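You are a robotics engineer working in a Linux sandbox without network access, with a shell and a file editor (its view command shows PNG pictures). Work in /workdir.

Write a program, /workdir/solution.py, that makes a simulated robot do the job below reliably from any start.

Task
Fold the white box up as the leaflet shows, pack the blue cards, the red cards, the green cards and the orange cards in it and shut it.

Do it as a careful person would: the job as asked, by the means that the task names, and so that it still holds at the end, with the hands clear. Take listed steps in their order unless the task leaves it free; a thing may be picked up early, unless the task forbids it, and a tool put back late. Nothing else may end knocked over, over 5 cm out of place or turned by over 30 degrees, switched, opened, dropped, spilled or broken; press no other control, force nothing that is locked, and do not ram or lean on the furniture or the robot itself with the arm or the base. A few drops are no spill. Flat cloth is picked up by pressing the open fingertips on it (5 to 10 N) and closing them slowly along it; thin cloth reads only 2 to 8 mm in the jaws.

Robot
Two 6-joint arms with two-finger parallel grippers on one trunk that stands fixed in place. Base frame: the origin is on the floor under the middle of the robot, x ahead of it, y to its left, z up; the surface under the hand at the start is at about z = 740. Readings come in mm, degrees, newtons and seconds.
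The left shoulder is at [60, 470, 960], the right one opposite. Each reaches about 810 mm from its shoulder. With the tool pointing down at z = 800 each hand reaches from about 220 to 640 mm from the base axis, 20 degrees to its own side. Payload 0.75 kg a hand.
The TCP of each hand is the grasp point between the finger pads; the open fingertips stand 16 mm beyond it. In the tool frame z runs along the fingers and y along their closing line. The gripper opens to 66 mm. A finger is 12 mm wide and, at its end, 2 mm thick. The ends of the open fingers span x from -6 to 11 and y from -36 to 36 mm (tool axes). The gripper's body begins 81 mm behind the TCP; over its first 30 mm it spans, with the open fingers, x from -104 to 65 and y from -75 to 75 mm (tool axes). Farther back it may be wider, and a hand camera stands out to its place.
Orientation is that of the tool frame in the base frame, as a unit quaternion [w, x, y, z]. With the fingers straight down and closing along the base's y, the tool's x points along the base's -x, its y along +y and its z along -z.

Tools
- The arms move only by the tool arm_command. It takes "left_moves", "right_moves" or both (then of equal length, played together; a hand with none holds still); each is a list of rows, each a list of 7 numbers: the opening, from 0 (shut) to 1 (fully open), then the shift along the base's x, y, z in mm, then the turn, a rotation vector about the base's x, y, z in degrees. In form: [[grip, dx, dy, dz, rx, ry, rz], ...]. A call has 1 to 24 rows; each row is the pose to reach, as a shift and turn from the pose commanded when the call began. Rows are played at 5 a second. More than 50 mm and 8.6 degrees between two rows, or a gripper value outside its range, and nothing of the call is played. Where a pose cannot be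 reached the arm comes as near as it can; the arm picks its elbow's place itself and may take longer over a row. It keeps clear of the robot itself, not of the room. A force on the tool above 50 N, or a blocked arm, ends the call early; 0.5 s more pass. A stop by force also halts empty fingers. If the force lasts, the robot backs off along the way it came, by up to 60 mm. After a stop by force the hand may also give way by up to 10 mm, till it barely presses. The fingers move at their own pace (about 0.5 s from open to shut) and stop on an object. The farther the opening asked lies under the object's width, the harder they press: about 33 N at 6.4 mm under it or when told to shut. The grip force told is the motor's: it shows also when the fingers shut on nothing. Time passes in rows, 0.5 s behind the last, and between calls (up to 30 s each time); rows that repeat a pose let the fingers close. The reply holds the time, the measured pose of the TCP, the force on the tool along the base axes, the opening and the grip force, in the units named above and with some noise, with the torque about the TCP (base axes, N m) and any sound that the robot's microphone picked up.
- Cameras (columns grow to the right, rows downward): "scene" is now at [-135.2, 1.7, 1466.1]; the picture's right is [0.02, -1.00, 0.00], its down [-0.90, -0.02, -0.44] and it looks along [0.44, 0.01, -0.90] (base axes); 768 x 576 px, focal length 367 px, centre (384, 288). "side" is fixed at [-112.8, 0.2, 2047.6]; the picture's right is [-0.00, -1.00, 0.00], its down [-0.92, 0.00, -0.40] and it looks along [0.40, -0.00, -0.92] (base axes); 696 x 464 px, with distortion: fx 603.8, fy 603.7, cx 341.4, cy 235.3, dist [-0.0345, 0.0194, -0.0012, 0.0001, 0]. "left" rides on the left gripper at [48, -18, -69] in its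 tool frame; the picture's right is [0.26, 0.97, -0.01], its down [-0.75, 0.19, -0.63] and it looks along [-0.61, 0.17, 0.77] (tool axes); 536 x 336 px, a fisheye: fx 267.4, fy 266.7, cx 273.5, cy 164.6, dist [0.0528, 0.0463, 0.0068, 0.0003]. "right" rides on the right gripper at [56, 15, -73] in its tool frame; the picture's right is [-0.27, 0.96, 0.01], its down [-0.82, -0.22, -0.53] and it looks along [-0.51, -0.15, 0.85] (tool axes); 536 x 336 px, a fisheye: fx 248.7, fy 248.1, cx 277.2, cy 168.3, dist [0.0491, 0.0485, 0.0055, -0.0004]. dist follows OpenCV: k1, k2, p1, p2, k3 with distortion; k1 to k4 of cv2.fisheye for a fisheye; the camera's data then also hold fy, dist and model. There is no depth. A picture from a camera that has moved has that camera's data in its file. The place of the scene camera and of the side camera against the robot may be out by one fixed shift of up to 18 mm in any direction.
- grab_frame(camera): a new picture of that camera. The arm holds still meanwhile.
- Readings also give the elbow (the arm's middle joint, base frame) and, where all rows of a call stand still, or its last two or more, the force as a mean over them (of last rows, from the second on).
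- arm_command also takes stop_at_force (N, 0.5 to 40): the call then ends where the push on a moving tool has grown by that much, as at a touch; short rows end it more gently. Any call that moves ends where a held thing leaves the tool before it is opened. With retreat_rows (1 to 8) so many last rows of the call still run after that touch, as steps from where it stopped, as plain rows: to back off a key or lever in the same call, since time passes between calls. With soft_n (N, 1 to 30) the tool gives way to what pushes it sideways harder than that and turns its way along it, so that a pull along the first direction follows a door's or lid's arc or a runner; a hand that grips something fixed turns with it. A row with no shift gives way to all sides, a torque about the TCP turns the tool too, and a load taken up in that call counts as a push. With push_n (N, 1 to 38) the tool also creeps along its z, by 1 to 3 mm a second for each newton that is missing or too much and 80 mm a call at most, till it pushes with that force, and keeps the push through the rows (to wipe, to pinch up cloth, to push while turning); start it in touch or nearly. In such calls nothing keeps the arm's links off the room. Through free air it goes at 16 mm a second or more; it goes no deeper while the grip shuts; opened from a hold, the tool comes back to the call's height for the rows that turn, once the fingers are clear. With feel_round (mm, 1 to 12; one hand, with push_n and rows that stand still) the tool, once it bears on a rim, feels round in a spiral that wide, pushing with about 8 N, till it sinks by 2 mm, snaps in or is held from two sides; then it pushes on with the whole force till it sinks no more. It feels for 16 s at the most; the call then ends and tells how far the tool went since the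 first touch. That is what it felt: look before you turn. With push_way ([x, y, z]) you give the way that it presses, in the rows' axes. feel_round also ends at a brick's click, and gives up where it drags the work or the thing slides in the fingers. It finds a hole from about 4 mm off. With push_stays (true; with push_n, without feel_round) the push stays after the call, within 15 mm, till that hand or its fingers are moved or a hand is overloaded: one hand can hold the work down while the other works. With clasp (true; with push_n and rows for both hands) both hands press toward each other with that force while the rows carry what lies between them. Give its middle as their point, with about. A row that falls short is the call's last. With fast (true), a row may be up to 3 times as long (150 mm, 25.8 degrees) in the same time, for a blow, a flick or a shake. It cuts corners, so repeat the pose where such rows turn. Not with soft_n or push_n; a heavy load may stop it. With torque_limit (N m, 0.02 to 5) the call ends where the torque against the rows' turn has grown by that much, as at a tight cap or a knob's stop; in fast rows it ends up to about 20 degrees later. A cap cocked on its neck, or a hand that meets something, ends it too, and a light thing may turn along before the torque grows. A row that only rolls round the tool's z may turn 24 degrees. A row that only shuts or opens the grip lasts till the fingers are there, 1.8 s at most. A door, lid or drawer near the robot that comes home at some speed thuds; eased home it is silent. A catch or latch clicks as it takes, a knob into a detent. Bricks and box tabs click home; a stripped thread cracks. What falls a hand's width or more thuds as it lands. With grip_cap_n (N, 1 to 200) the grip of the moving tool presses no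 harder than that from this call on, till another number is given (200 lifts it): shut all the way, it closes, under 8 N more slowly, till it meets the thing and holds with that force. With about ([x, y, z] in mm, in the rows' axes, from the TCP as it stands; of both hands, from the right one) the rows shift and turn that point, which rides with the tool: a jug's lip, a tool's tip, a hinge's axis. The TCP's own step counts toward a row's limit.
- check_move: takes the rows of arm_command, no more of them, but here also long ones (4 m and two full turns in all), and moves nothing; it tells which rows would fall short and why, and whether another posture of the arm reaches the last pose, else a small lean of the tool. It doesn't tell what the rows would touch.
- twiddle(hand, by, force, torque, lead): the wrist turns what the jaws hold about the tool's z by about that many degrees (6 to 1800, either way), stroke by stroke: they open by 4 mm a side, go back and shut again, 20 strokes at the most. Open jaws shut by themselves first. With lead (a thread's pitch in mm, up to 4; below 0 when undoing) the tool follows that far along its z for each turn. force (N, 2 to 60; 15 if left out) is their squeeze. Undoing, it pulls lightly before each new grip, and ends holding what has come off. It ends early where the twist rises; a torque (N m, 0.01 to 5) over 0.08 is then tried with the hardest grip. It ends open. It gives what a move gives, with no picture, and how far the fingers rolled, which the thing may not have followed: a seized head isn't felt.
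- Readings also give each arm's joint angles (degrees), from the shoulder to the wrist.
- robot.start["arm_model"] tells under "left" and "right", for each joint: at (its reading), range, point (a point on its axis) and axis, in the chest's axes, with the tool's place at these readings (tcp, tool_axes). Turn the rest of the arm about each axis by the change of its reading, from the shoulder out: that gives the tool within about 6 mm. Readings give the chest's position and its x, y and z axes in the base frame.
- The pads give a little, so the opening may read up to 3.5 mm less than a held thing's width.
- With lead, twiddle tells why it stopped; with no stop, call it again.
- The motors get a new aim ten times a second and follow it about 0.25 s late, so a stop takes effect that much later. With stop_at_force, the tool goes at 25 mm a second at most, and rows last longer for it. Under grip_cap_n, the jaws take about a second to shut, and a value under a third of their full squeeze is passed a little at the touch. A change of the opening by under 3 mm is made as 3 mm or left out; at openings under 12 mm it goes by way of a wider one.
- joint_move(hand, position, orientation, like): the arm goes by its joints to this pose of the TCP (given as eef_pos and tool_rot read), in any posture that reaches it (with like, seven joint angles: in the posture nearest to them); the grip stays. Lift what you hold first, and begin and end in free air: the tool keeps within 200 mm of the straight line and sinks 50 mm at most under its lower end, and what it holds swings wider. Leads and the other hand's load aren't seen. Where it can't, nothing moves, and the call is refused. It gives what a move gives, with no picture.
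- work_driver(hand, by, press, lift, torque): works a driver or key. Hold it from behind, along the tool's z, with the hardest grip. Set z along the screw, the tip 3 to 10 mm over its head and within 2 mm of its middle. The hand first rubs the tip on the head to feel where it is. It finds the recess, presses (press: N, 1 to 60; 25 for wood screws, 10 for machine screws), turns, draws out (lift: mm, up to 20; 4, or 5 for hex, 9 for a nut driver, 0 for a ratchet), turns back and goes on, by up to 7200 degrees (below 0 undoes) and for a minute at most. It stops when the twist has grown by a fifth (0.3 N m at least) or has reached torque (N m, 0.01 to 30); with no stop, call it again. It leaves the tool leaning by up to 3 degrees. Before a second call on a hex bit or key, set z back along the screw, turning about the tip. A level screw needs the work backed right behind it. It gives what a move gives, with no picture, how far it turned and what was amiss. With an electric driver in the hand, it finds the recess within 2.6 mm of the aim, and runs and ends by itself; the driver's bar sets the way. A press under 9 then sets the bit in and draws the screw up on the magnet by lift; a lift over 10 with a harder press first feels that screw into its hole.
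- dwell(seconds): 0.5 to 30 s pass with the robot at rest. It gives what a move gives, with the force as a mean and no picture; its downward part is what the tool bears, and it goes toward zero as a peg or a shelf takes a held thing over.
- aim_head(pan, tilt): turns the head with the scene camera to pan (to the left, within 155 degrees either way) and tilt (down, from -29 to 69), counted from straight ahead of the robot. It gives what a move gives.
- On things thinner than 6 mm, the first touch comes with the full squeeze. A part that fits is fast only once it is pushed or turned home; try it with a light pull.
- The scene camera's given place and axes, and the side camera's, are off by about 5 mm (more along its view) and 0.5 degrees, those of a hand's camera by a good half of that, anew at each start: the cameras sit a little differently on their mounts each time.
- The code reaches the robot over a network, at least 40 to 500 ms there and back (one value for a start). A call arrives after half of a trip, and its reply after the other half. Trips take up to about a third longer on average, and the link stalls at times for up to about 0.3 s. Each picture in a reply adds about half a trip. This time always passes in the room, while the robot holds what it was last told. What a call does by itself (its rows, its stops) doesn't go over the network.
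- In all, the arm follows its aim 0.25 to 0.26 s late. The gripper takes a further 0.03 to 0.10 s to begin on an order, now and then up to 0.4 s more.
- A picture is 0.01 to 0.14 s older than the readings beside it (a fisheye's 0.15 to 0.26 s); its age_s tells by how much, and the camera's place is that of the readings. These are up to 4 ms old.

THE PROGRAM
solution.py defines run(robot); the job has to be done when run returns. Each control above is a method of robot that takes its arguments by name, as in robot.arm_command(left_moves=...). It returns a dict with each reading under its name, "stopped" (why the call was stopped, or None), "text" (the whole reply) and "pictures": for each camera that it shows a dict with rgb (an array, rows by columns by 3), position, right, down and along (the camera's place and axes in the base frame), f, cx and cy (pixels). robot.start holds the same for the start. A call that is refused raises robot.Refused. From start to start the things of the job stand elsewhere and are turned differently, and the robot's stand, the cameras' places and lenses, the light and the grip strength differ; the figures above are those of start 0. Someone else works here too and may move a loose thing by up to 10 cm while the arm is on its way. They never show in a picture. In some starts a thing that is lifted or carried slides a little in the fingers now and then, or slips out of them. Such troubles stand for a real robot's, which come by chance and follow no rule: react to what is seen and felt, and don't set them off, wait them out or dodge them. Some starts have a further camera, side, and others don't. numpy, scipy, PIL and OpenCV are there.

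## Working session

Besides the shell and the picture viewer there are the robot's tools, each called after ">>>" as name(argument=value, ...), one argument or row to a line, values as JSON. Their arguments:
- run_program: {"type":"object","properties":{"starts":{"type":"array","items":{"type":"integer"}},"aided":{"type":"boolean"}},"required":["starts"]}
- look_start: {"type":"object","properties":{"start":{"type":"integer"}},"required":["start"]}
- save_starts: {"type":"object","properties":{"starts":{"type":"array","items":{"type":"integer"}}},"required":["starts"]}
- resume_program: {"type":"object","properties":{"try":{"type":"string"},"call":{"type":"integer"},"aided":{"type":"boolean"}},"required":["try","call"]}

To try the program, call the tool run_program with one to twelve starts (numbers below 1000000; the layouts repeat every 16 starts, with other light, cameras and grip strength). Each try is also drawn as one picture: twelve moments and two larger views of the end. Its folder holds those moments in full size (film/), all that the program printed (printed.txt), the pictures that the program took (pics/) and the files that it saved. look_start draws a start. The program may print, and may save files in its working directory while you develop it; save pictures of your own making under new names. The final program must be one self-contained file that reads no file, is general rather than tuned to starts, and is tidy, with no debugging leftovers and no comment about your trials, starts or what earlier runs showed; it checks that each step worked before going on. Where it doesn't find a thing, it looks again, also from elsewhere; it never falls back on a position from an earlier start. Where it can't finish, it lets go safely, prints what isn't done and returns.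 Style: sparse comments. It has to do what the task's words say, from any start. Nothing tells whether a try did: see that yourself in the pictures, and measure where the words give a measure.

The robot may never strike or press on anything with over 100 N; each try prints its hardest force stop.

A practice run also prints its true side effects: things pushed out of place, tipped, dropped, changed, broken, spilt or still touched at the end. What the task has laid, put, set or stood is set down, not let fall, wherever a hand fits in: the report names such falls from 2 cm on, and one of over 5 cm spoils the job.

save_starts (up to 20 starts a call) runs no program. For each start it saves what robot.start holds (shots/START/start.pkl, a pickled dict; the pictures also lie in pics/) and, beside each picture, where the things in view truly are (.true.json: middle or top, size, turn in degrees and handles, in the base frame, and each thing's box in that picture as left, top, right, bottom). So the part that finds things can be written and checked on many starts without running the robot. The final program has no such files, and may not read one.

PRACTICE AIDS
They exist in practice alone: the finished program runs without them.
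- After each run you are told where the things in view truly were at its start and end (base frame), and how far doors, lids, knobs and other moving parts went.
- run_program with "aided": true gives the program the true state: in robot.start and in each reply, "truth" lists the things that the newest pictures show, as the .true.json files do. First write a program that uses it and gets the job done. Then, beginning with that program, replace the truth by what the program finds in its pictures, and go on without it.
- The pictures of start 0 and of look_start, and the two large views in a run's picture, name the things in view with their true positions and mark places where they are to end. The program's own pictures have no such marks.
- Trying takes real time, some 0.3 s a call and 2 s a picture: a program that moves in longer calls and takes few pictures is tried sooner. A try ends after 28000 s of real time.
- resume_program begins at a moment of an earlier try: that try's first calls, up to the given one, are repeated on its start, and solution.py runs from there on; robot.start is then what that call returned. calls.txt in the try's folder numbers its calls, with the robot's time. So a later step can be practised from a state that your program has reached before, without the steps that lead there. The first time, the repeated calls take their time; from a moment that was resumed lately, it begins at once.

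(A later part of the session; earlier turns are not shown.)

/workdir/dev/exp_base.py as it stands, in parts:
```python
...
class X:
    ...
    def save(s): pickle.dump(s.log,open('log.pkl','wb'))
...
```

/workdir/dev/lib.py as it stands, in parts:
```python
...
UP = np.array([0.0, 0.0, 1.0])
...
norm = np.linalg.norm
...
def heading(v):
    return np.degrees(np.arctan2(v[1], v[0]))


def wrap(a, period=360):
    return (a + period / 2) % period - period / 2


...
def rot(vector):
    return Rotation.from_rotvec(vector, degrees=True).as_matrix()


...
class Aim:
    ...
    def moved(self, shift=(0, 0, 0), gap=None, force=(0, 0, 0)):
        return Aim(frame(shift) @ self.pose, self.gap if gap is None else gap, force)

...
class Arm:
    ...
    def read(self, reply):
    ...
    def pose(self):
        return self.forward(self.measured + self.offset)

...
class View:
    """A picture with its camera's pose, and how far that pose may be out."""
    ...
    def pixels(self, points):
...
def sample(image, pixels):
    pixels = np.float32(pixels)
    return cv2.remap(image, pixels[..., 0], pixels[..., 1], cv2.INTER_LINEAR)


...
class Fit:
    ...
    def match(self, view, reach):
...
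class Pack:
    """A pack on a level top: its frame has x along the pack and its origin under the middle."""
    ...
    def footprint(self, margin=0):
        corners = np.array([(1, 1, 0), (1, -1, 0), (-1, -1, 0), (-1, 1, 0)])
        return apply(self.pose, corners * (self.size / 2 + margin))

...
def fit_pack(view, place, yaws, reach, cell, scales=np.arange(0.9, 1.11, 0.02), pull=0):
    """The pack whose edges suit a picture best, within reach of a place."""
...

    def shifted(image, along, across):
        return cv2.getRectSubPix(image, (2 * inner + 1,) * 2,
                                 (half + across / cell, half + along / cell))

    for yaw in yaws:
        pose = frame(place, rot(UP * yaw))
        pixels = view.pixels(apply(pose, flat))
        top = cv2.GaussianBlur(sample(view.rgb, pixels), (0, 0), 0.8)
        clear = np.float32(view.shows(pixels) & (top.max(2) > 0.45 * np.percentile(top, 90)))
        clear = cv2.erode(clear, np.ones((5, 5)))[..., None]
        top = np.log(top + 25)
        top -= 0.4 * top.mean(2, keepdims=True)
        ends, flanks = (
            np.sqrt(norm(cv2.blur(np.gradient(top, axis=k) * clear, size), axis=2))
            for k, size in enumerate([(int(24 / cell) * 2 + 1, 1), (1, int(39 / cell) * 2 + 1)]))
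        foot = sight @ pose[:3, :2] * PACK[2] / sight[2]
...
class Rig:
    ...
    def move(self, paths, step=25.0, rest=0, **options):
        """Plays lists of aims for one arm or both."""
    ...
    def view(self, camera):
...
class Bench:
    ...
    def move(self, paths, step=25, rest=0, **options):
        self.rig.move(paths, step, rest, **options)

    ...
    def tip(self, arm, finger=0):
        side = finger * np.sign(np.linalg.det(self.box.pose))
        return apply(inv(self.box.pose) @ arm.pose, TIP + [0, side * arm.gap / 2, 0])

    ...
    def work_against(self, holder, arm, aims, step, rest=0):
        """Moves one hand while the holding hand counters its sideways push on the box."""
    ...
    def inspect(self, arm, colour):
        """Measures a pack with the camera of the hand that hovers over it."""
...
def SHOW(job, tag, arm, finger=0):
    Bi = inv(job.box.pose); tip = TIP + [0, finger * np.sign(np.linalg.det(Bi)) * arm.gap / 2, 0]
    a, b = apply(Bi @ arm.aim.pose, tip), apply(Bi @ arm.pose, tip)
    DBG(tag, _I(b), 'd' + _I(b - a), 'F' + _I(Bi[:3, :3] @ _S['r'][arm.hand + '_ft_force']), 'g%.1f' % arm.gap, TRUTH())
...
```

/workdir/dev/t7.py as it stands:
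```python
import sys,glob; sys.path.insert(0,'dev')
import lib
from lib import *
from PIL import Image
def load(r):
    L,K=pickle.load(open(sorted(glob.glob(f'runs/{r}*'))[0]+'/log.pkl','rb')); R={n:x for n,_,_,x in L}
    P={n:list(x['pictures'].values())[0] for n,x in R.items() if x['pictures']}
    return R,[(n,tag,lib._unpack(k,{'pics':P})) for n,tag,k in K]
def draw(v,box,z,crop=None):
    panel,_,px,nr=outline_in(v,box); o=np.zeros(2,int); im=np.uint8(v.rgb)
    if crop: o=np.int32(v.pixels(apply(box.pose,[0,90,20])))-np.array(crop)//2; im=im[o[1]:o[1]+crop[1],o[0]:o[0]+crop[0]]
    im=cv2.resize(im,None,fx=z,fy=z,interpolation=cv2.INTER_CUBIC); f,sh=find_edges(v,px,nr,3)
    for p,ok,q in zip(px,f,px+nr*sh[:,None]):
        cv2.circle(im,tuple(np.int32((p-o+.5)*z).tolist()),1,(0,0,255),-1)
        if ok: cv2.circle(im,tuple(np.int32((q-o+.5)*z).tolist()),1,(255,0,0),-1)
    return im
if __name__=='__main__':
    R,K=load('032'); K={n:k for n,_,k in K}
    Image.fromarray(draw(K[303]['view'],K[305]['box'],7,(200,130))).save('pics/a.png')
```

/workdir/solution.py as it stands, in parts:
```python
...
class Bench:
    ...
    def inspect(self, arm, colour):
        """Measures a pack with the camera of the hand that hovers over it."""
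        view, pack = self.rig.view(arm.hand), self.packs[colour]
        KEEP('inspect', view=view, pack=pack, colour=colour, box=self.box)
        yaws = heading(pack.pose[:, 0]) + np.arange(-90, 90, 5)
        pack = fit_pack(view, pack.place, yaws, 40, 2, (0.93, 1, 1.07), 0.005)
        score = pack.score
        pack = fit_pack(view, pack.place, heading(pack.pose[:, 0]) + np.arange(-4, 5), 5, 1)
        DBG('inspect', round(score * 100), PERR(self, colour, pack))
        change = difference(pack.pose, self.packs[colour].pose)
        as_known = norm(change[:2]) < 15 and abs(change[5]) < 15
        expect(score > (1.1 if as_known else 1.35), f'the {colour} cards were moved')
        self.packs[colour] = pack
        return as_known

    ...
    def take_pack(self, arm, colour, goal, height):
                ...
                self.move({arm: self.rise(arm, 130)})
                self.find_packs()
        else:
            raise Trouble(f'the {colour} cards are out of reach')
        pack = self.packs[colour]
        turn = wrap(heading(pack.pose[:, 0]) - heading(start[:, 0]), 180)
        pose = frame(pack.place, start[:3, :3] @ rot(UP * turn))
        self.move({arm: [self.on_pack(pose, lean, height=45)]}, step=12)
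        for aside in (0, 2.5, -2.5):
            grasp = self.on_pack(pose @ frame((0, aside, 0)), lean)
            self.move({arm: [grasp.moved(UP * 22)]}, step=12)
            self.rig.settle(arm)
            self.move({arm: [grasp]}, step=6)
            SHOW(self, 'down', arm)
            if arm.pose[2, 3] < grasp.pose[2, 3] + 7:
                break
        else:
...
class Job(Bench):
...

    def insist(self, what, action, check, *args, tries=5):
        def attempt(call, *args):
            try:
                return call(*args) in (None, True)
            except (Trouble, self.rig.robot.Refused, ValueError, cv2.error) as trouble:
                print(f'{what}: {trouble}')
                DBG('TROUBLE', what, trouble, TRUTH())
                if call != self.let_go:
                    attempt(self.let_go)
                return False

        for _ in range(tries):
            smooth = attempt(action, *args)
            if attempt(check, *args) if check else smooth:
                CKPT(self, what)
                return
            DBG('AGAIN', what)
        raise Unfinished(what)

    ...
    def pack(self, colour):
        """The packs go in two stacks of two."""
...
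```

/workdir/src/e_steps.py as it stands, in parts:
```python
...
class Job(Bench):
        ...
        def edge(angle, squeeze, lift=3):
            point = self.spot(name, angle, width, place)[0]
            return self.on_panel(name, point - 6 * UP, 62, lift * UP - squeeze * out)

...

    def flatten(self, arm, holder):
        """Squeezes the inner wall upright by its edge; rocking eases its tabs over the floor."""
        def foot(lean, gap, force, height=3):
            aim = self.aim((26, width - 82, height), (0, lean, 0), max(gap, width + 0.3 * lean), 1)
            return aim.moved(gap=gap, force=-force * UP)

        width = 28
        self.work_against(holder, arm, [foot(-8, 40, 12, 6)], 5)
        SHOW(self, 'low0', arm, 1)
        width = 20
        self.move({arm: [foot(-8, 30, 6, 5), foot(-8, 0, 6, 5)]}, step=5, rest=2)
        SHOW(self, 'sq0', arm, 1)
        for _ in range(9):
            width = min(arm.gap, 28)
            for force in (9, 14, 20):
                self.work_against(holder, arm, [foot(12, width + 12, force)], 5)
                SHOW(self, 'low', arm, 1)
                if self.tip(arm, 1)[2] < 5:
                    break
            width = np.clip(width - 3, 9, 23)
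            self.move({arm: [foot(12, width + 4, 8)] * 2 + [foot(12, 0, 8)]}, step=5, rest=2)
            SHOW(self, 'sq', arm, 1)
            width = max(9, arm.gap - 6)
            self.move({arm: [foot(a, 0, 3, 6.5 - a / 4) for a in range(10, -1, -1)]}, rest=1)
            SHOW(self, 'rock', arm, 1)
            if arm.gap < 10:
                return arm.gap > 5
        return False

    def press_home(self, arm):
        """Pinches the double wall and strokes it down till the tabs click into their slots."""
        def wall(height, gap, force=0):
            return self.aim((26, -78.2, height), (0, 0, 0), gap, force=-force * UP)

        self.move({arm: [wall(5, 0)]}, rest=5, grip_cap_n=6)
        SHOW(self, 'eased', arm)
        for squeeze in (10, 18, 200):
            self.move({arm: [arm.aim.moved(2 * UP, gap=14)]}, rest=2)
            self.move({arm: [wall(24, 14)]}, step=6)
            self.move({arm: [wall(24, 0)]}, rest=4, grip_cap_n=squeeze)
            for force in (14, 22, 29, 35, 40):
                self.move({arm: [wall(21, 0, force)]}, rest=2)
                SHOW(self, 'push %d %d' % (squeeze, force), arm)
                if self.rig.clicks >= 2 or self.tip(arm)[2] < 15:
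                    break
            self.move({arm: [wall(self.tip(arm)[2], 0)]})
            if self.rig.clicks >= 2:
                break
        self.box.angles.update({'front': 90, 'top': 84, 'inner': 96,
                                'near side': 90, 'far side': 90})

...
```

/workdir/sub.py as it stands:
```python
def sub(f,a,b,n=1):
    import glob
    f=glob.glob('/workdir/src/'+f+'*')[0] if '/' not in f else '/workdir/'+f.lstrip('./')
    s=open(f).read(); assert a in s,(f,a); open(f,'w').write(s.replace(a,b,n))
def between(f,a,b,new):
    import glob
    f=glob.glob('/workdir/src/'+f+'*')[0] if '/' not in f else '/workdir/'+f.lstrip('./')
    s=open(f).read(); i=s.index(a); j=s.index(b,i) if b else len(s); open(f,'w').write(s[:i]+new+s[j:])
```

```bash
cd /workdir && PYTHONPATH=. python3 - <<'E'
from sub import *
s=open('src/e_steps.py').read()
a=s.index('    def flatten('); b=s.index('    def press_home(')
s=s[:a]+'''    def flatten(self, arm, holder):
        """Squeezes the inner wall upright by its edge.

        Leaning out lets that edge slide down the pad; rocking eases the tabs over the floor.
        """
        def foot(width, lean, gap, force, height=3):
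            aim = self.aim((26, width - 82, height), (0, lean, 0), max(gap, width + 0.3 * lean), 1)
            return aim.moved(gap=gap, force=-force * UP)

        for turn in range(9):
            if turn == 0 or arm.gap > 30:
                self.work_against(holder, arm, [foot(28, -8, 40, 12, 6)], 5)
                SHOW(self, 'low0', arm, 1)
                self.move({arm: [foot(20, -8, gap, 6, 5) for gap in (30, 0)]}, step=5, rest=2)
                SHOW(self, 'sq0', arm, 1)
            width = min(arm.gap, 28)
            for force in (9, 14, 20):
                self.work_against(holder, arm, [foot(width, 12, width + 12, force)], 5)
                SHOW(self, 'low', arm, 1)
                if self.tip(arm, 1)[2] < 5:
                    break
            width = np.clip(width - 3, 9, 23)
            self.move({arm: [foot(width, 12, gap, 8) for gap in (width + 4, width + 4, 0)]}, 5, 2)
            SHOW(self, 'sq', arm, 1)
            width = max(9, arm.gap - 6)
            self.move({arm: [foot(width, a, 0, 3, 6.5 - a / 4) for a in range(10, -1, -1)]}, rest=1)
            SHOW(self, 'rock', arm, 1)
            if arm.gap < 10:
                return arm.gap > 5
        return False

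'''+s[b:]
open('src/e_steps.py','w').write(s)
E
sed -n 204,256p runs/086_start208/log.txt | cut -c1-150; python3 - <<'E'
import glob,re
import numpy as np
A=[]
for f in sorted(glob.glob('/workdir/runs/0[6-8][0-9]_start*/log.txt')):
    for l in open(f):
        m=re.match(r'(\d+) inspect (\d+) (\w)\((-?\d+) (-?\d+) (-?\d+) (-?\d+)\)',l)
        if m:
            v=[int(x) for x in m.groups()[3:]]; A.append(v)
            if np.hypot(*v[:2])>6 or abs(v[2])>5 or abs(v[3])>3: print(f.split('/')[3],l.strip())
A=np.array(A); print(len(A),np.median(A,0),np.percentile(abs(A),90,0))
E
grep -c "finger landed" runs/0[6-8]*/log.txt | grep -v ':0'
```

```text
625 == CKPT flap t=1469 | 
627 packs g(2 2 0 -2) s2.2 b(1 1 0 -2) s2.5 r(-3 -4 0 -2) s1.9 o(-7 -5 1 -6) s1.5
641 look [75, 67, 57] err -0.7 -0.5 y0.4 inner-44 nbe+11| (404 -31 742 -1 0) 
643 packs g(2 2 0 -2) s2.1 b(1 1 0 -2) s2.5 o(-7 -4 1 -6) s1.6 r(-3 -4 0 -2) s1.9
643 grasp blue 0.0 -90.7 10
645 inspect 285 b(5 -2 0 -1) s1.9
650 down (-101 -344 5) d(0 2 1) F(-2 -1 2) g66.0 | 
657 set (-43 5 7) d(-3 -2 -2) F(-3 -2 4) g55.8 | 
661 colour -145 14
661 lies b(1 0 0 0) s0.0
661 == CKPT blue t=1541 | 
663 packs g(2 2 0 -2) s2.1 o(-7 -4 1 -6) s1.6 r(-3 -4 0 -2) s1.9
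663 grasp red 0.0 89.3 25
665 inspect 195 r(-3 -3 -1 -1) s1.1
671 down (-90 376 10) d(3 -1 1) F(-2 1 2) g64.0 | 
678 set (40 5 11) d(0 2 1) F(0 -1 4) g55.9 | 
682 colour 0 17
682 lies r(-1 1 -1 0) s0.0
682 == CKPT red t=1579 | 
684 packs g(2 2 0 -2) s2.1 o(-7 -5 1 -6) s1.5
684 grasp green 20.0 -90.7 10
686 inspect 241 g(5 2 0 -1) s1.7
691 down (120 -358 5) d(0 -1 1) F(-5 -1 2) g63.8 | 
698 set (39 7 27) d(-1 0 0) F(3 1 7) g55.8 | 
702 colour 138 8
702 lies g(-1 0 0 0) s0.0
702 == CKPT green t=1614 | 
704 packs o(-8 -5 1 -6) s1.5
704 grasp orange -10.0 89.3 20
706 inspect 165 o(-3 9 0 -4) s1.2
709 packs o(-7 -5 1 -6) s1.5
709 grasp orange -10.0 89.3 20
711 inspect 167 o(-3 10 0 -4) s1.2
711 grasp orange -11.0 89.3 20
713 inspect 166 o(-3 10 0 -4) s1.2
719 down (37 387 22) d(5 -3 13) F(-8 4 21) g63.4 | 
724 down (34 392 22) d(2 0 13) F(-11 4 22) g63.8 | 
729 down (34 386 22) d(3 -1 13) F(-11 5 24) g63.4 | 
729 TROUBLE packing the orange cards a finger landed on the orange cards | 
733 AGAIN packing the orange cards
735 packs o(-8 -5 1 -6) s1.5
735 grasp orange -10.0 89.3 20
737 inspect 162 o(-3 9 1 -4) s1.2
740 packs o(-8 -5 1 -6) s1.5
740 grasp orange -10.0 89.3 20
742 inspect 165 o(-4 10 1 -5) s1.2
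742 grasp orange -10.0 89.3 20
744 inspect 172 o(-3 -2 0 -1) s1.3
750 down (36 377 11) d(3 -1 2) F(-4 1 2) g63.9 | 
756 set (-41 2 32) d(-1 -2 3) F(-1 5 12) g55.8 | 
760 colour 25 22
760 lies o(0 4 0 0) s0.0
760 == CKPT orange t=1711 | 
060_start13 477 inspect 195 g(-26 -2 0 2) s1.6
060_start15 55 inspect 173 o(6 -3 -1 0) s1.5
060_start15 417 inspect 251 b(6 -3 -1 0) s1.9
060_start15 471 inspect 152 o(6 -4 -1 0) s1.3
064_start22 61 inspect 245 o(-7 -4 1 0) s1.6
064_start22 481 inspect 262 g(-6 -4 1 0) s1.7
064_start31 53 inspect 188 o(2 -6 -2 0) s1.5
064_start31 55 inspect 199 o(5 -4 -1 0) s1.5
064_start31 489 inspect 179 o(6 -5 -1 0) s1.4
067_start19 38 inspect 121 o(-22 24 89 3) s0.9
067_start21 474 inspect 107 r(-20 -70 89 -2) s0.6
069_start33 390 inspect 149 b(15 -32 85 3) s1.3
069_start33 392 inspect 211 b(17 -19 89 3) s1.5
069_start33 394 inspect 226 b(17 -18 89 2) s1.5
069_start38 58 inspect 272 o(-7 -3 1 0) s1.8
069_start38 437 inspect 274 g(-6 -5 1 0) s1.8
069_start40 71 inspect 117 g(13 61 -88 3) s0.7
069_start41 43 inspect 97 g(-30 -44 5 -1) s0.9
069_start47 38 inspect 301 b(6 -2 -1 0) s2.0
069_start47 459 inspect 193 o(5 -4 -1 0) s1.5
071_start42 498 inspect 226 o(49 -7 1 -1) s1.5
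071_start48 38 inspect 261 b(6 -1 0 0) s1.7
071_start48 424 inspect 266 b(6 -2 0 0) s1.7
071_start48 466 inspect 211 g(6 2 1 -1) s1.5
071_start51 394 inspect 113 o(-245 -268 -16 -8) s0.9
071_start51 407 inspect 111 o(-245 -268 -16 -8) s0.9
071_start51 431 inspect 113 o(-246 -268 -17 -7) s0.9
071_start54 60 inspect 259 o(-6 -3 2 1) s1.8
071_start55 447 inspect 85 b(-54 3 0 -8) s0.8
081_start4 491 inspect 112 o(46 1 1 -2) s0.8
081_start51 385 inspect 155 b(1 20 1 -5) s1.1
081_start54 58 inspect 262 o(-6 -3 2 1) s1.8
081_start54 434 inspect 294 b(6 1 1 1) s2.0
081_start54 472 inspect 238 g(-8 -4 2 1) s1.6
082_start15 53 inspect 206 o(6 -3 -1 0) s1.5
082_start54 59 inspect 268 o(-6 -2 2 1) s1.8
084_start54 59 inspect 260 o(-7 -3 2 1) s1.8
084_start54 440 inspect 232 g(-9 -3 2 1) s1.6
084_start64 416 inspect 284 b(6 -1 0 0) s1.8
084_start64 472 inspect 189 o(-6 -1 0 -1) s1.6
084_start65 56 inspect 139 b(-7 -8 -1 -1) s1.0
084_start70 59 inspect 285 o(-6 -2 1 1) s2.0
084_start70 454 inspect 254 g(-5 -5 1 1) s1.7
084_start72 478 inspect 154 b(2 18 0 -1) s1.2
084_start74 396 inspect 300 b(-6 -3 1 0) s2.1
084_start75 218 inspect 92 r(12 61 83 2) s0.7
084_start77 444 inspect 124 g(-7 56 89 -4) s0.9
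084_start79 53 inspect 202 o(6 -2 -1 0) s1.4
084_start79 427 inspect 273 b(6 -2 -1 0) s1.7
084_start79 502 inspect 169 o(6 -3 -1 0) s1.2
086_start208 706 inspect 165 o(-3 9 0 -4) s1.2
086_start208 711 inspect 167 o(-3 10 0 -4) s1.2
086_start208 713 inspect 166 o(-3 10 0 -4) s1.2
086_start208 737 inspect 162 o(-3 9 1 -4) s1.2
086_start208 742 inspect 165 o(-4 10 1 -5) s1.2
086_start80 430 inspect 152 b(18 42 -89 3) s1.2
086_start87 466 inspect 201 r(-6 -1 0 -2) s1.5
086_start89 52 inspect 141 g(-16 -23 -7 -2) s1.1
522 [ 1. -1.  0.  0.] [5. 3. 1. 2.]
runs/060_start7/log.txt:1
runs/069_start33/log.txt:1
runs/086_start208/log.txt:1
```

```bash
cd /workdir && ./build all >/dev/null && cat > dev/t63.py <<'E'
import sys; sys.path.insert(0,'/workdir/dev')
from t7 import *
out=[]
for d in sorted(glob.glob('runs/0[6-8][0-9]_start*')):
    try: R,K=load(d[5:])
    except Exception as e: continue
    for n,tag,k in K:
        if tag=='inspect' and k['truth']:
            v=k['view']; t=k['truth'].get(k['colour']+' cards')
            out.append(dict(run=d[5:],n=n,data=v.data,pose=v.pose,pack=(k['pack'].pose,k['pack'].scale),colour=k['colour'],t=t,box=k['box'].pose,tb=k['truth']['white box']))
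pickle.dump(out,open('/tmp/inspect.pkl','wb')); print(len(out))
E
sed -i 's/sorted(glob.glob(f.runs\/{r}\*.))\[0\]/sorted(glob.glob(f"runs\/{r}*"))[0]/' dev/t7.py; timeout 550 python3 dev/t63.py
```

```text
522
```

```bash
cd /workdir && cat > dev/t64.py <<'E'
import sys; sys.path.insert(0,'/workdir/dev')
from t7 import *
D=pickle.load(open('/tmp/inspect.pkl','rb'))
ims=[]
for key in sys.argv[1:]:
    r,n=key.split(':'); d=[d for d in D if d['run']==r and d['n']==int(n)][0]
    v=View(d['data']); v.pose=d['pose']; p=Pack(*d['pack'])
    a=fit_pack(v,p.place,heading(p.pose[:,0])+np.arange(-90,90,5),40,2,(0.93,1,1.07),0.005)
    b=fit_pack(v,a.place,heading(a.pose[:,0])+np.arange(-4,5),5,1)
    print(key,p.place.round(),p.scale,a.place.round(),a.scale,a.score,b.place.round(),b.scale,d['t']['centre'],d['t']['size'])
    im=cv2.resize(np.uint8(v.rgb)[60:330,120:420],None,fx=2,fy=2,interpolation=cv2.INTER_CUBIC)
    for q,c in ((p,(0,255,0)),(b,(255,0,0))):
        cv2.polylines(im,[np.int32((v.pixels(q.footprint()+UP*18)-[120,60])*2)],True,c,1)
    ims.append(im)
Image.fromarray(np.hstack(ims)).save('/tmp/v.png')
E
python3 dev/t64.py 086_start208:706 086_start208:713 084_start72:478
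```

```text
086_start208:706 [437. 348. 740.] 0.93 [442. 361. 740.] 0.93 1.6537047657189878 [442. 362. 740.] 0.9600000000000001 [445.0, 348.0, 750.0] [88.0, 57.0, 19.0]
086_start208:713 [442. 362. 740.] 0.9600000000000001 [442. 362. 740.] 0.93 1.6601196080446243 [442. 362. 740.] 0.9600000000000001 [445.0, 348.0, 750.0] [88.0, 57.0, 19.0]
084_start72:478 [356. 368. 742.] 0.93 [394. 343. 742.] 1 1.5360832917372949 [395. 340. 742.] 0.9400000000000001 [400.0, 321.0, 758.0] [82.0, 53.0, 18.0]
```

View /tmp/v.png

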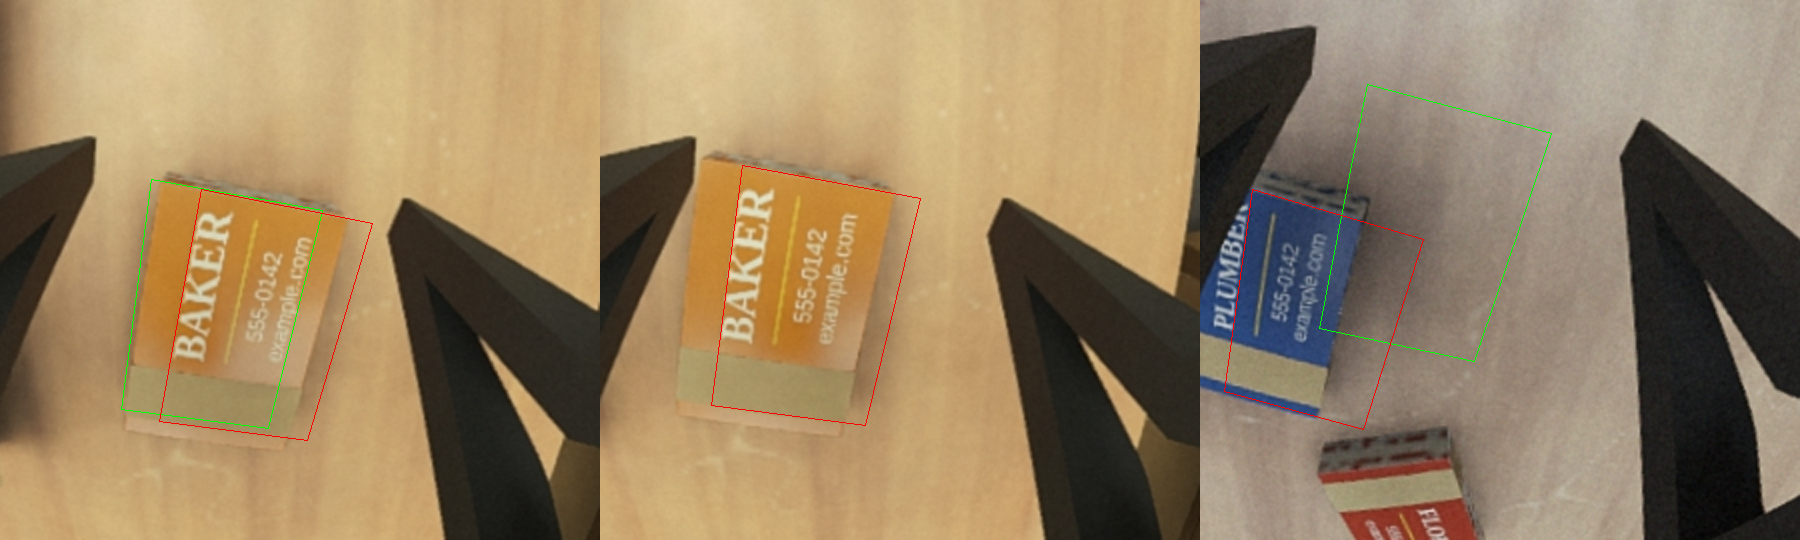

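```bash
cd /workdir && nproc && cat > dev/t65.py <<'E'
import sys,inspect as I; sys.path.insert(0,'/workdir/dev')
from t7 import *
from multiprocessing import Pool
cv2.setNumThreads(1)
D=pickle.load(open('/tmp/inspect.pkl','rb'))
S=I.getsource(lib.fit_pack)
old="top = cv2.GaussianBlur(sample(view.rgb, pixels), (0, 0), 0.8)"
V={'base':S}
V['open']=S.replace(old,"top = cv2.GaussianBlur(cv2.morphologyEx(sample(view.rgb, pixels),cv2.MORPH_OPEN,np.ones((4//cell+1,)*2)), (0, 0), 0.8)")
V['med']=S.replace(old,"top = cv2.GaussianBlur(cv2.morphologyEx(sample(view.rgb, pixels),cv2.MORPH_OPEN,np.ones((8//cell+1,)*2)), (0, 0), 0.8)")
F={}
for k,s in V.items():
    g=dict(vars(lib)); exec(s,g); F[k]=g['fit_pack']
def one(i):
    d=D[i]; v=View(d['data']); v.pose=d['pose']; p=Pack(*d['pack']); o={}
    t=d['t']; off=d['box'][:2,3]-np.array(d['tb']['centre'][:2]); yaw=t['yaw']+90*(t['size'][1]>t['size'][0])
    for k,f in F.items():
        a=f(v,p.place,heading(p.pose[:,0])+np.arange(-90,90,5),40,2,(0.93,1,1.07),0.005)
        b=f(v,a.place,heading(a.pose[:,0])+np.arange(-4,5),5,1)
        e=(b.place[:2]-off-t['centre'][:2])@rot(UP*yaw)[:2,:2]
        o[k]=np.r_[e,wrap(heading(b.pose[:,0])-yaw,180),b.size[1]-sorted(t['size'])[1],a.score*100]
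    o['moved']=norm(p.place[:2]-off-t['centre'][:2])
    return o
if __name__=='__main__':
    O=Pool(4).map(one,range(len(D))); pickle.dump(O,open('/tmp/insp_out.pkl','wb'))
    for k in F:
        A=np.array([o[k] for o in O if o['moved']<25]); print(k,len(A),np.median(A,0),np.percentile(abs(A),90,0),abs(A).max(0),np.sort(A[:,4])[:6],'moved',np.sort([o[k][4] for o in O if o['moved']>55]))
    for d,o in zip(D,O):
        if any(abs(o[k]-o['base'])[:3].max()>2.5 for k in F): print(d['run'],d['n'],d['colour'],int(o['moved']),*[o[k].round() for k in F])
E
OMP_NUM_THREADS=1 OPENBLAS_NUM_THREADS=1 timeout 570 python3 dev/t65.py
```

```text
2
base 501 [ -0.1  -0.2   0.   -0.4 240.7] [  5.2   3.8   1.    1.3 283.6] [ 17.9  16.3  89.    5.3 323.1] [153.  154.1 157.6 162.4 163.4 165.4] moved [ 85.1  92.2  97.4 107.1 110.9 112.  113.2 113.3 117.2 121.  123.8 139.3 140.8 148.6 151.8 153.6 155.1 162.9 225.9]
open 501 [  0.   -0.1   0.   -0.4 238.6] [  5.1   3.7   1.    1.3 280.3] [ 30.2   6.9   3.    6.3 321.3] [148.5 149.3 156.7 158.  158.3 158.4] moved [ 83.8  89.5  89.6 104.  104.7 106.6 106.6 107.9 110.7 111.3 111.4 129.1 129.4 129.4 131.8 145.3 152.4 164.1 219.1]
med 501 [  0.1  -0.1   0.   -0.2 233.5] [  5.3   3.7   1.    1.3 275.8] [ 30.2   6.9   2.    6.3 319.3] [142.1 142.7 147.  148.5 151.2 151.4] moved [ 78.9  83.2  89.1  91.9  99.6 101.3 102.5 107.6 109.9 110.3 110.9 113.6 114.6 114.7 127.7 146.4 149.4 162.4 218. ]
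060_start13 477 green 31 [ -3.   2.  -1.  -0. 221.] [ -3.   2.  -1.  -0. 224.] [  3.   2.  -1.   1. 222.]
064_start22 44 blue 6 [ -3.  -3.   0.   0. 280.] [  1.  -4.   0.  -3. 277.] [  1.  -4.   0.  -3. 275.]
064_start28 60 orange 3 [ -1.  -0.  -1.  -2. 245.] [ -1.  -0.  -1.  -2. 244.] [  4.  -0.  -1.  -2. 239.]
064_start32 214 red 5 [ -0.  -3.   0.   0. 211.] [  5.  -3.   0.  -1. 208.] [  5.  -3.   0.  -1. 205.]
064_start32 430 red 6 [ -1.  -2.   1.   0. 192.] [  5.  -3.   1.  -1. 189.] [  5.  -3.   1.  -1. 188.]
064_start32 498 green 7 [ -7.   1.   1.  -1. 184.] [ -7.   1.   1.  -1. 177.] [ -2.   1.   1.  -1. 176.]
067_start18 418 red 1 [  6.   0.   0.  -0. 215.] [  1.   0.   0.  -0. 217.] [  1.   0.   0.  -0. 217.]
067_start19 38 orange 71 [ 15. -29.  89.   3. 121.] [ 22. -23. -84.  -6. 105.] [ 30. -44.  88.  -7. 100.]
067_start19 561 red 4 [  2.   2.   1.  -2. 226.] [  5.   4.   1.  -6. 226.] [  5.   4.   1.  -6. 223.]
067_start21 474 red 59 [-25. -68.  89.  -2. 107.] [-26. -66.  86.  -4. 107.] [-30. -72.  81.  -3.  92.]
067_start25 38 red 4 [  3.   1.   0.  -1. 240.] [  7.   2.  -1.  -2. 236.] [  7.   1.   1.  -2. 223.]
067_start25 51 green 3 [  0.   2.  -1.  -1. 280.] [  0.   2.  -1.  -1. 280.] [  5.   2.  -1.  -1. 275.]
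067_start27 38 green 5 [  2.  -2.   0.  -0. 267.] [  3.  -2.   0.  -0. 266.] [  7.  -2.   0.  -1. 265.]
069_start33 390 blue 74 [ 16. -30.  85.   3. 149.] [ 15. -35.  85.   1. 132.] [ 16. -37.  85.   2. 115.]
069_start33 392 blue 34 [ 18. -17.  89.   3. 211.] [ 31.  -0.   0.  -0. 201.] [  6.  -0.  -1.  -1. 194.]
069_start33 394 blue 24 [ 18. -16.  89.   2. 226.] [ 30.  -0.   0.  -1. 218.] [ 30.  -0.  -1.  -1. 216.]
069_start36 410 red 4 [  1.   4.   0.  -0. 276.] [  1.   4.   0.  -0. 273.] [  5.   4.   0.  -2. 264.]
069_start40 71 green 69 [ 11. -62. -88.   3. 117.] [ 18. -61. -89.   3. 104.] [ 21. -18.  46.   1. 101.]
069_start41 43 green 100 [53.  5.  5. -1. 97.] [51.  5.  5.  0. 90.] [40. 60.  5.  3. 83.]
071_start41 38 red 3 [  1.  -0.   1.  -1. 230.] [  6.  -0.   1.  -1. 227.] [  6.  -0.   1.  -1. 226.]
071_start41 53 green 1 [ -2.   1.   0.  -1. 262.] [  3.   1.   0.  -1. 260.] [  3.   1.   0.  -1. 259.]
071_start41 202 blue 4 [ -2.  -1.  -1.  -1. 256.] [ -1.  -1.  -1.   0. 252.] [  4.  -1.  -1.  -1. 244.]
071_start53 56 red 3 [ -2.   2.  -1.  -1. 264.] [  1.   0.  -1.  -4. 259.] [  1.   0.  -1.  -4. 258.]
071_start53 471 red 2 [  1.   2.  -1.  -1. 213.] [  1.   2.  -1.  -1. 209.] [  6.   2.  -1.  -1. 207.]
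071_start55 447 blue 82 [-54.   3.   0.  -8.  85.] [-39.  46.  89.  -8.  84.] [-38.  53. -58.  -6.  79.]
081_start51 385 blue 60 [ -3. -18.   1.  -5. 155.] [ -3. -18.   1.  -5. 152.] [ -2. -14.   3.  -5. 146.]
082_start11 38 green 56 [  4.  -2.   0.  -3. 163.] [  1.  -1.   1.  -0. 164.] [  1.  -1.   1.  -0. 162.]
084_start65 56 blue 58 [  3. -11.  -1.  -1. 139.] [  3. -11.   1.  -1. 129.] [ -2.  -9.   2.   5. 114.]
084_start72 233 green 6 [ -4.  -0.   2.  -0. 194.] [ -4.  -0.   2.  -0. 192.] [  2.   1.   0.   1. 192.]
084_start72 478 blue 58 [ -2. -18.   0.  -1. 154.] [  6. -19.  -1.   3. 129.] [ -4.  -2.   1.  -4. 128.]
084_start75 218 red 85 [-13. -61.  83.   2.  92.] [-29. -91. -89.   5.  90.] [-27. -91. -89.   5.  89.]
084_start77 444 green 93 [  8. -56.  89.  -4. 124.] [ 13. -55.  -1.   3. 107.] [ 62. -79. -88.   4. 103.]
086_start208 706 orange 7 [  3.  -9.   0.  -4. 165.] [  2.   1.   0.  -1. 159.] [  2.   0.   1.  -1. 159.]
086_start208 711 orange 6 [  4. -10.   0.  -4. 167.] [  0.   0.   0.  -1. 158.] [  1.   0.   0.  -1. 154.]
086_start208 713 orange 10 [  4. -10.   0.  -4. 166.] [  1.   0.   0.  -1. 158.] [  1.   0.   1.   0. 147.]
086_start208 737 orange 7 [  4.  -9.   1.  -4. 162.] [  4.   1.   3.  -3. 157.] [  3.   1.   1.  -1. 158.]
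086_start208 742 orange 7 [  5.  -9.   1.  -5. 165.] [  3.   1.   0.  -1. 158.] [  3.   1.   1.  -1. 159.]
086_start78 429 red 4 [  1.   4.  -1.   1. 251.] [ -3.   4.  -1.   1. 250.] [ -3.   4.  -1.   1. 245.]
086_start80 430 blue 65 [ 21.  43. -89.   3. 152.] [ 21.  39.  90.   2. 129.] [ 12.  16.  -8.  -3. 115.]
086_start87 466 red 2 [  5.   1.   0.  -2. 201.] [  0.   1.   0.  -1. 193.] [  0.   1.   0.  -1. 193.]
086_start89 52 green 81 [ 27.   2.  -7.  -2. 141.] [ 28.   2.  -2.  -2. 145.] [ 29.   2.  -2.  -1. 149.]
```

```bash
cd /workdir && python3 dev/t64.py 069_start33:392 069_start33:394 067_start19:561; sed -n '/^388/,/^440/p' runs/069_start33/log.txt | cut -c1-140 | head -30
python3 - <<'E'
s=open('/workdir/dev/t65.py').read()
a=s.index("V['open']"); b=s.index("def one(i)")
s=s[:a]+'''import copy
def opened(k):
    def f(v,*a):
        w=copy.copy(v); w.rgb=cv2.morphologyEx(v.rgb,cv2.MORPH_OPEN,np.ones((k,k))); return fit_pack(w,*a)
    return f
F={'base':fit_pack,'o5':opened(5),'o7':opened(7)}
'''+s[b:]
s=s.replace("if any(abs(o[k]-o['base'])[:3].max()>2.5 for k in F)","if o['moved']<40 and any(abs(o[k]-o['base'])[1:3].max()>1.5 for k in F)")
open('/workdir/dev/t65.py','w').write(s)
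E
OMP_NUM_THREADS=1 OPENBLAS_NUM_THREADS=1 timeout 550 python3 dev/t65.py
```

```text
069_start33:392 [464. 386. 744.] 1.02 [466. 400. 744.] 1 2.107499327045492 [466. 399. 744.] 1.02 [453.0, 421.0, 753.0] [81.0, 53.0, 17.0]
069_start33:394 [466. 399. 744.] 1.02 [466. 405. 744.] 1 2.2630151298642156 [466. 400. 744.] 1.0 [453.0, 421.0, 753.0] [81.0, 53.0, 17.0]
067_start19:561 [ 543. -376.  729.] 1 [ 541. -375.  729.] 1 2.263786760866642 [ 541. -376.  729.] 1.02 [536.0, -380.0, 740.0] [89.0, 58.0, 19.0]
388 packs b(6 -2 -1 -2) s2.4 o(-4 3 -1 -2) s1.8 g(3 -3 -3 -2) s1.9 r(-3 2 1 -2) s2.3
388 grasp blue 0.0 89.4 20
390 inspect 149 b(15 -32 85 3) s1.3
390 grasp blue -96.0 89.4 20
392 inspect 211 b(17 -19 89 3) s1.5
392 grasp blue -92.0 89.4 20
394 inspect 226 b(17 -18 89 2) s1.5
398 down (63 430 20) d(1 0 12) F(-7 0 26) g66.0 | 
402 down (64 431 20) d(0 0 12) F(-15 2 27) g66.0 | 
404 down (60 431 20) d(0 0 12) F(-6 -1 27) g66.0 | 
404 TROUBLE packing the blue cards a finger landed on the blue cards | 
408 AGAIN packing the blue cards
410 packs b(5 -2 1 -2) s2.4 o(-4 3 -1 -2) s1.8 g(3 -3 -3 -2) s1.9 r(-3 2 1 -2) s2.3
410 grasp blue 0.0 89.4 20
412 inspect 296 b(5 -1 -1 -1) s2.0
416 down (47 443 8) d(0 0 1) F(1 -1 3) g66.0 | 
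421 set (-40 5 9) d(0 1 0) F(1 -1 8) g51.9 | 
425 colour -143 16
425 lies b(1 -3 -1 0) s0.0
425 == CKPT blue t=869 | 
427 packs o(-4 3 -1 -2) s1.8 g(3 -3 -3 -2) s1.9 r(-3 2 1 -2) s2.3
427 grasp red -95.0 -90.7 20
429 inspect 245 r(-2 2 0 -1) s1.6
432 down (41 -359 7) d(0 0 1) F(2 0 2) g64.4 | 
439 set (42 7 10) d(2 -1 0) F(0 -2 7) g51.7 | 
443 colour 5 27
443 lies r(-1 2 0 0) s0.0
443 == CKPT red t=902 | 
445 packs o(-4 3 -1 -2) s1.8 g(3 -3 -3 -2) s1.9
445 grasp green 10.0 -90.7 -20
base 501 [ -0.1  -0.2   0.   -0.4 240.7] [  5.2   3.8   1.    1.3 283.6] [ 17.9  16.3  89.    5.3 323.1] [153.  154.1 157.6 162.4 163.4 165.4] moved [ 85.1  92.2  97.4 107.1 110.9 112.  113.2 113.3 117.2 121.  123.8 139.3 140.8 148.6 151.8 153.6 155.1 162.9 225.9]
o5 501 [  0.   -0.1   0.   -0.4 240.1] [  5.3   3.8   1.    1.3 282.9] [ 31.2   6.9   3.    6.3 323.1] [149.5 151.4 159.5 160.2 161.7 162. ] moved [ 85.6  90.1  90.4 101.  106.5 106.7 110.2 112.  112.4 112.4 113.6 126.3 127.5 128.5 132.3 144.1 152.8 162.2 225.5]
o7 501 [ -0.   -0.1   0.   -0.4 238.4] [  5.2   3.8   1.    1.3 281.7] [ 30.2   6.9   2.    6.3 322.3] [147.7 150.  155.9 157.7 158.8 159.1] moved [ 83.2  84.7  89.5  97.2 100.6 101.  106.1 108.3 111.3 111.4 112.3 116.7 118.  125.6 126.3 147.2 151.8 162.9 223.5]
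067_start19 561 red 4 [  2.   2.   1.  -2. 226.] [  5.   4.   1.  -6. 226.] [  5.   4.   1.  -6. 219.]
069_start33 392 blue 34 [ 18. -17.  89.   3. 211.] [  6.  -0.  -1.  -1. 202.] [  6.  -0.  -1.  -1. 201.]
069_start33 394 blue 24 [ 18. -16.  89.   2. 226.] [ 31.  -1.  -1.  -0. 220.] [ 30.  -0.  -1.  -1. 219.]
071_start48 485 orange 1 [  1.   1.   1.  -1. 206.] [  1.   1.   1.  -1. 204.] [  1.   2.  -1.   0. 198.]
071_start53 56 red 3 [ -2.   2.  -1.  -1. 264.] [  1.   0.  -1.  -4. 262.] [  1.   0.  -1.  -4. 261.]
084_start72 539 green 2 [ -6.  -0.   2.   1. 211.] [ -6.  -0.   2.   1. 207.] [ -6.   1.   0.   1. 206.]
086_start208 706 orange 7 [  3.  -9.   0.  -4. 165.] [  2.   1.   0.  -1. 165.] [  2.   1.   0.  -1. 160.]
086_start208 711 orange 6 [  4. -10.   0.  -4. 167.] [  1.   0.   0.  -1. 160.] [  1.   0.   0.  -1. 156.]
086_start208 713 orange 10 [  4. -10.   0.  -4. 166.] [  1.   0.   0.  -1. 162.] [  1.   0.   0.  -1. 159.]
086_start208 737 orange 7 [  4.  -9.   1.  -4. 162.] [  4.   3.  -3.  -3. 165.] [  3.   1.   1.  -1. 159.]
086_start208 742 orange 7 [  5.  -9.   1.  -5. 165.] [  3.   1.   0.  -1. 165.] [  3.   1.   0.  -1. 159.]
```

View /tmp/v.png

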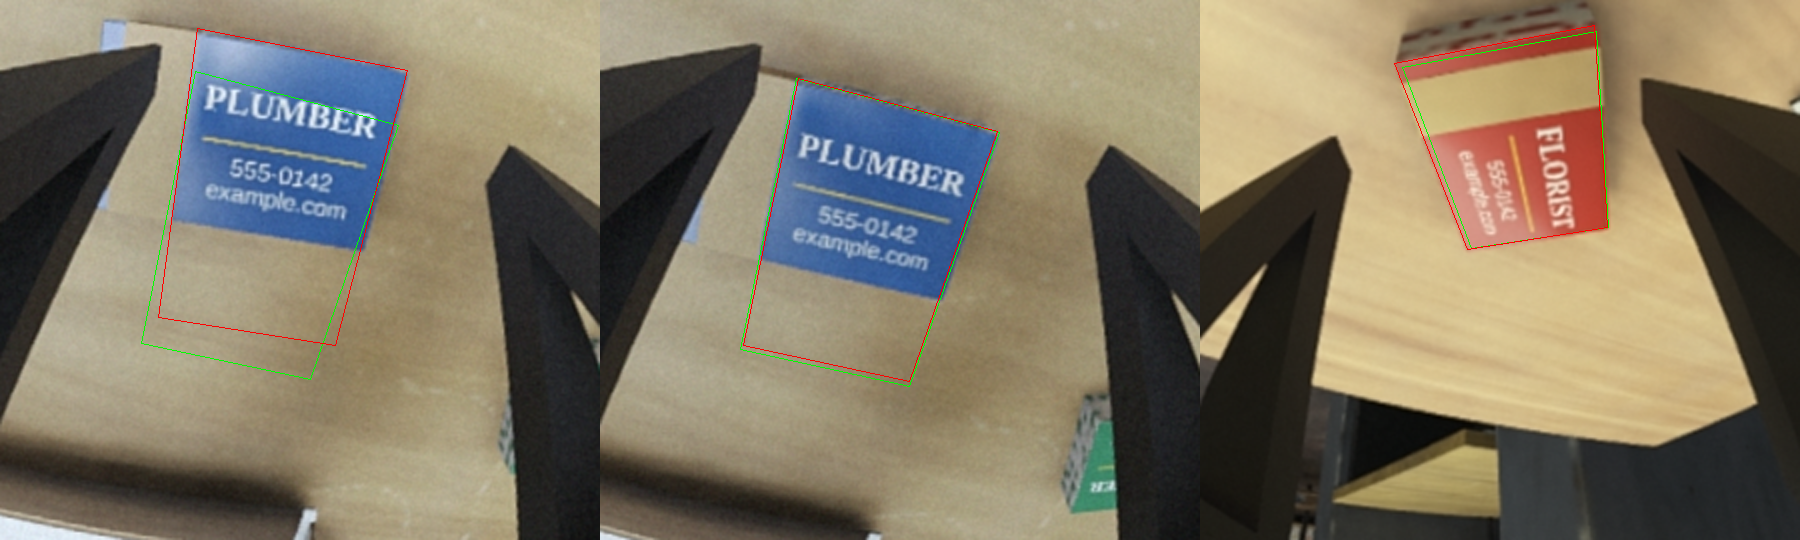

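```bash
cd /workdir && PYTHONPATH=. python3 - <<'E'
from sub import *
sub('d_','''        """Measures a pack with the camera of the hand that hovers over it."""''','''        """Measures a pack, its print wiped from the picture, with the hand that hovers over it."""''')
sub('d_','''        yaws = heading(pack.pose[:, 0]) + np.arange(-90, 90, 5)
''','''        view.rgb = cv2.morphologyEx(view.rgb, cv2.MORPH_OPEN, np.ones((7, 7)))
        yaws = heading(pack.pose[:, 0]) + np.arange(-90, 90, 5)
''')
sub('d_','for aside in (0, 2.5, -2.5):','for aside in (0, 2.5, -2.5, 6, -6):')
sub('e_','*args, tries=5):','*args, tries=7):')
E
TRIES=5 ./build all && timeout 200 ./dry 2>&1 | tail -12 && timeout 300 ./smoke 2>&1 | tail -5; TRIES=5 ./build all; tail -8 solution.py
```

```text
179 ['r'] locking lock_front:6>flatten:22 {'hands': 17}
254 ['r'] farwing fold_flap:15>hold:2 {'hands': 13}
261 ['r'] farwing fold_flap:26>withdraw:3 {'hands': 9}
DONE
dry ok: 380 moves, 1023 s
569 shut (-74 -305 223) d(-74 -251 168) F(-1 0 -2) g66.0 | 
577 look [78, -44, -58] err 1.0 0.0 y0.2 fs+84 ns+62 flap+48 nbe+72| 
577 AGAIN shutting the lid
578 DONE

TRIES = 5
DRY = False
def main(job, resumed):
    steps = job.steps(); names = [SLUG(s[0]) for s in steps]
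    for s in steps[names.index(resumed) + 1 if resumed else 0:]:
        job.insist(*s, tries=TRIES)
        if SLUG(s[0]) == UNTIL: return
    job.park(); DBG('DONE'); print('DONE')
```

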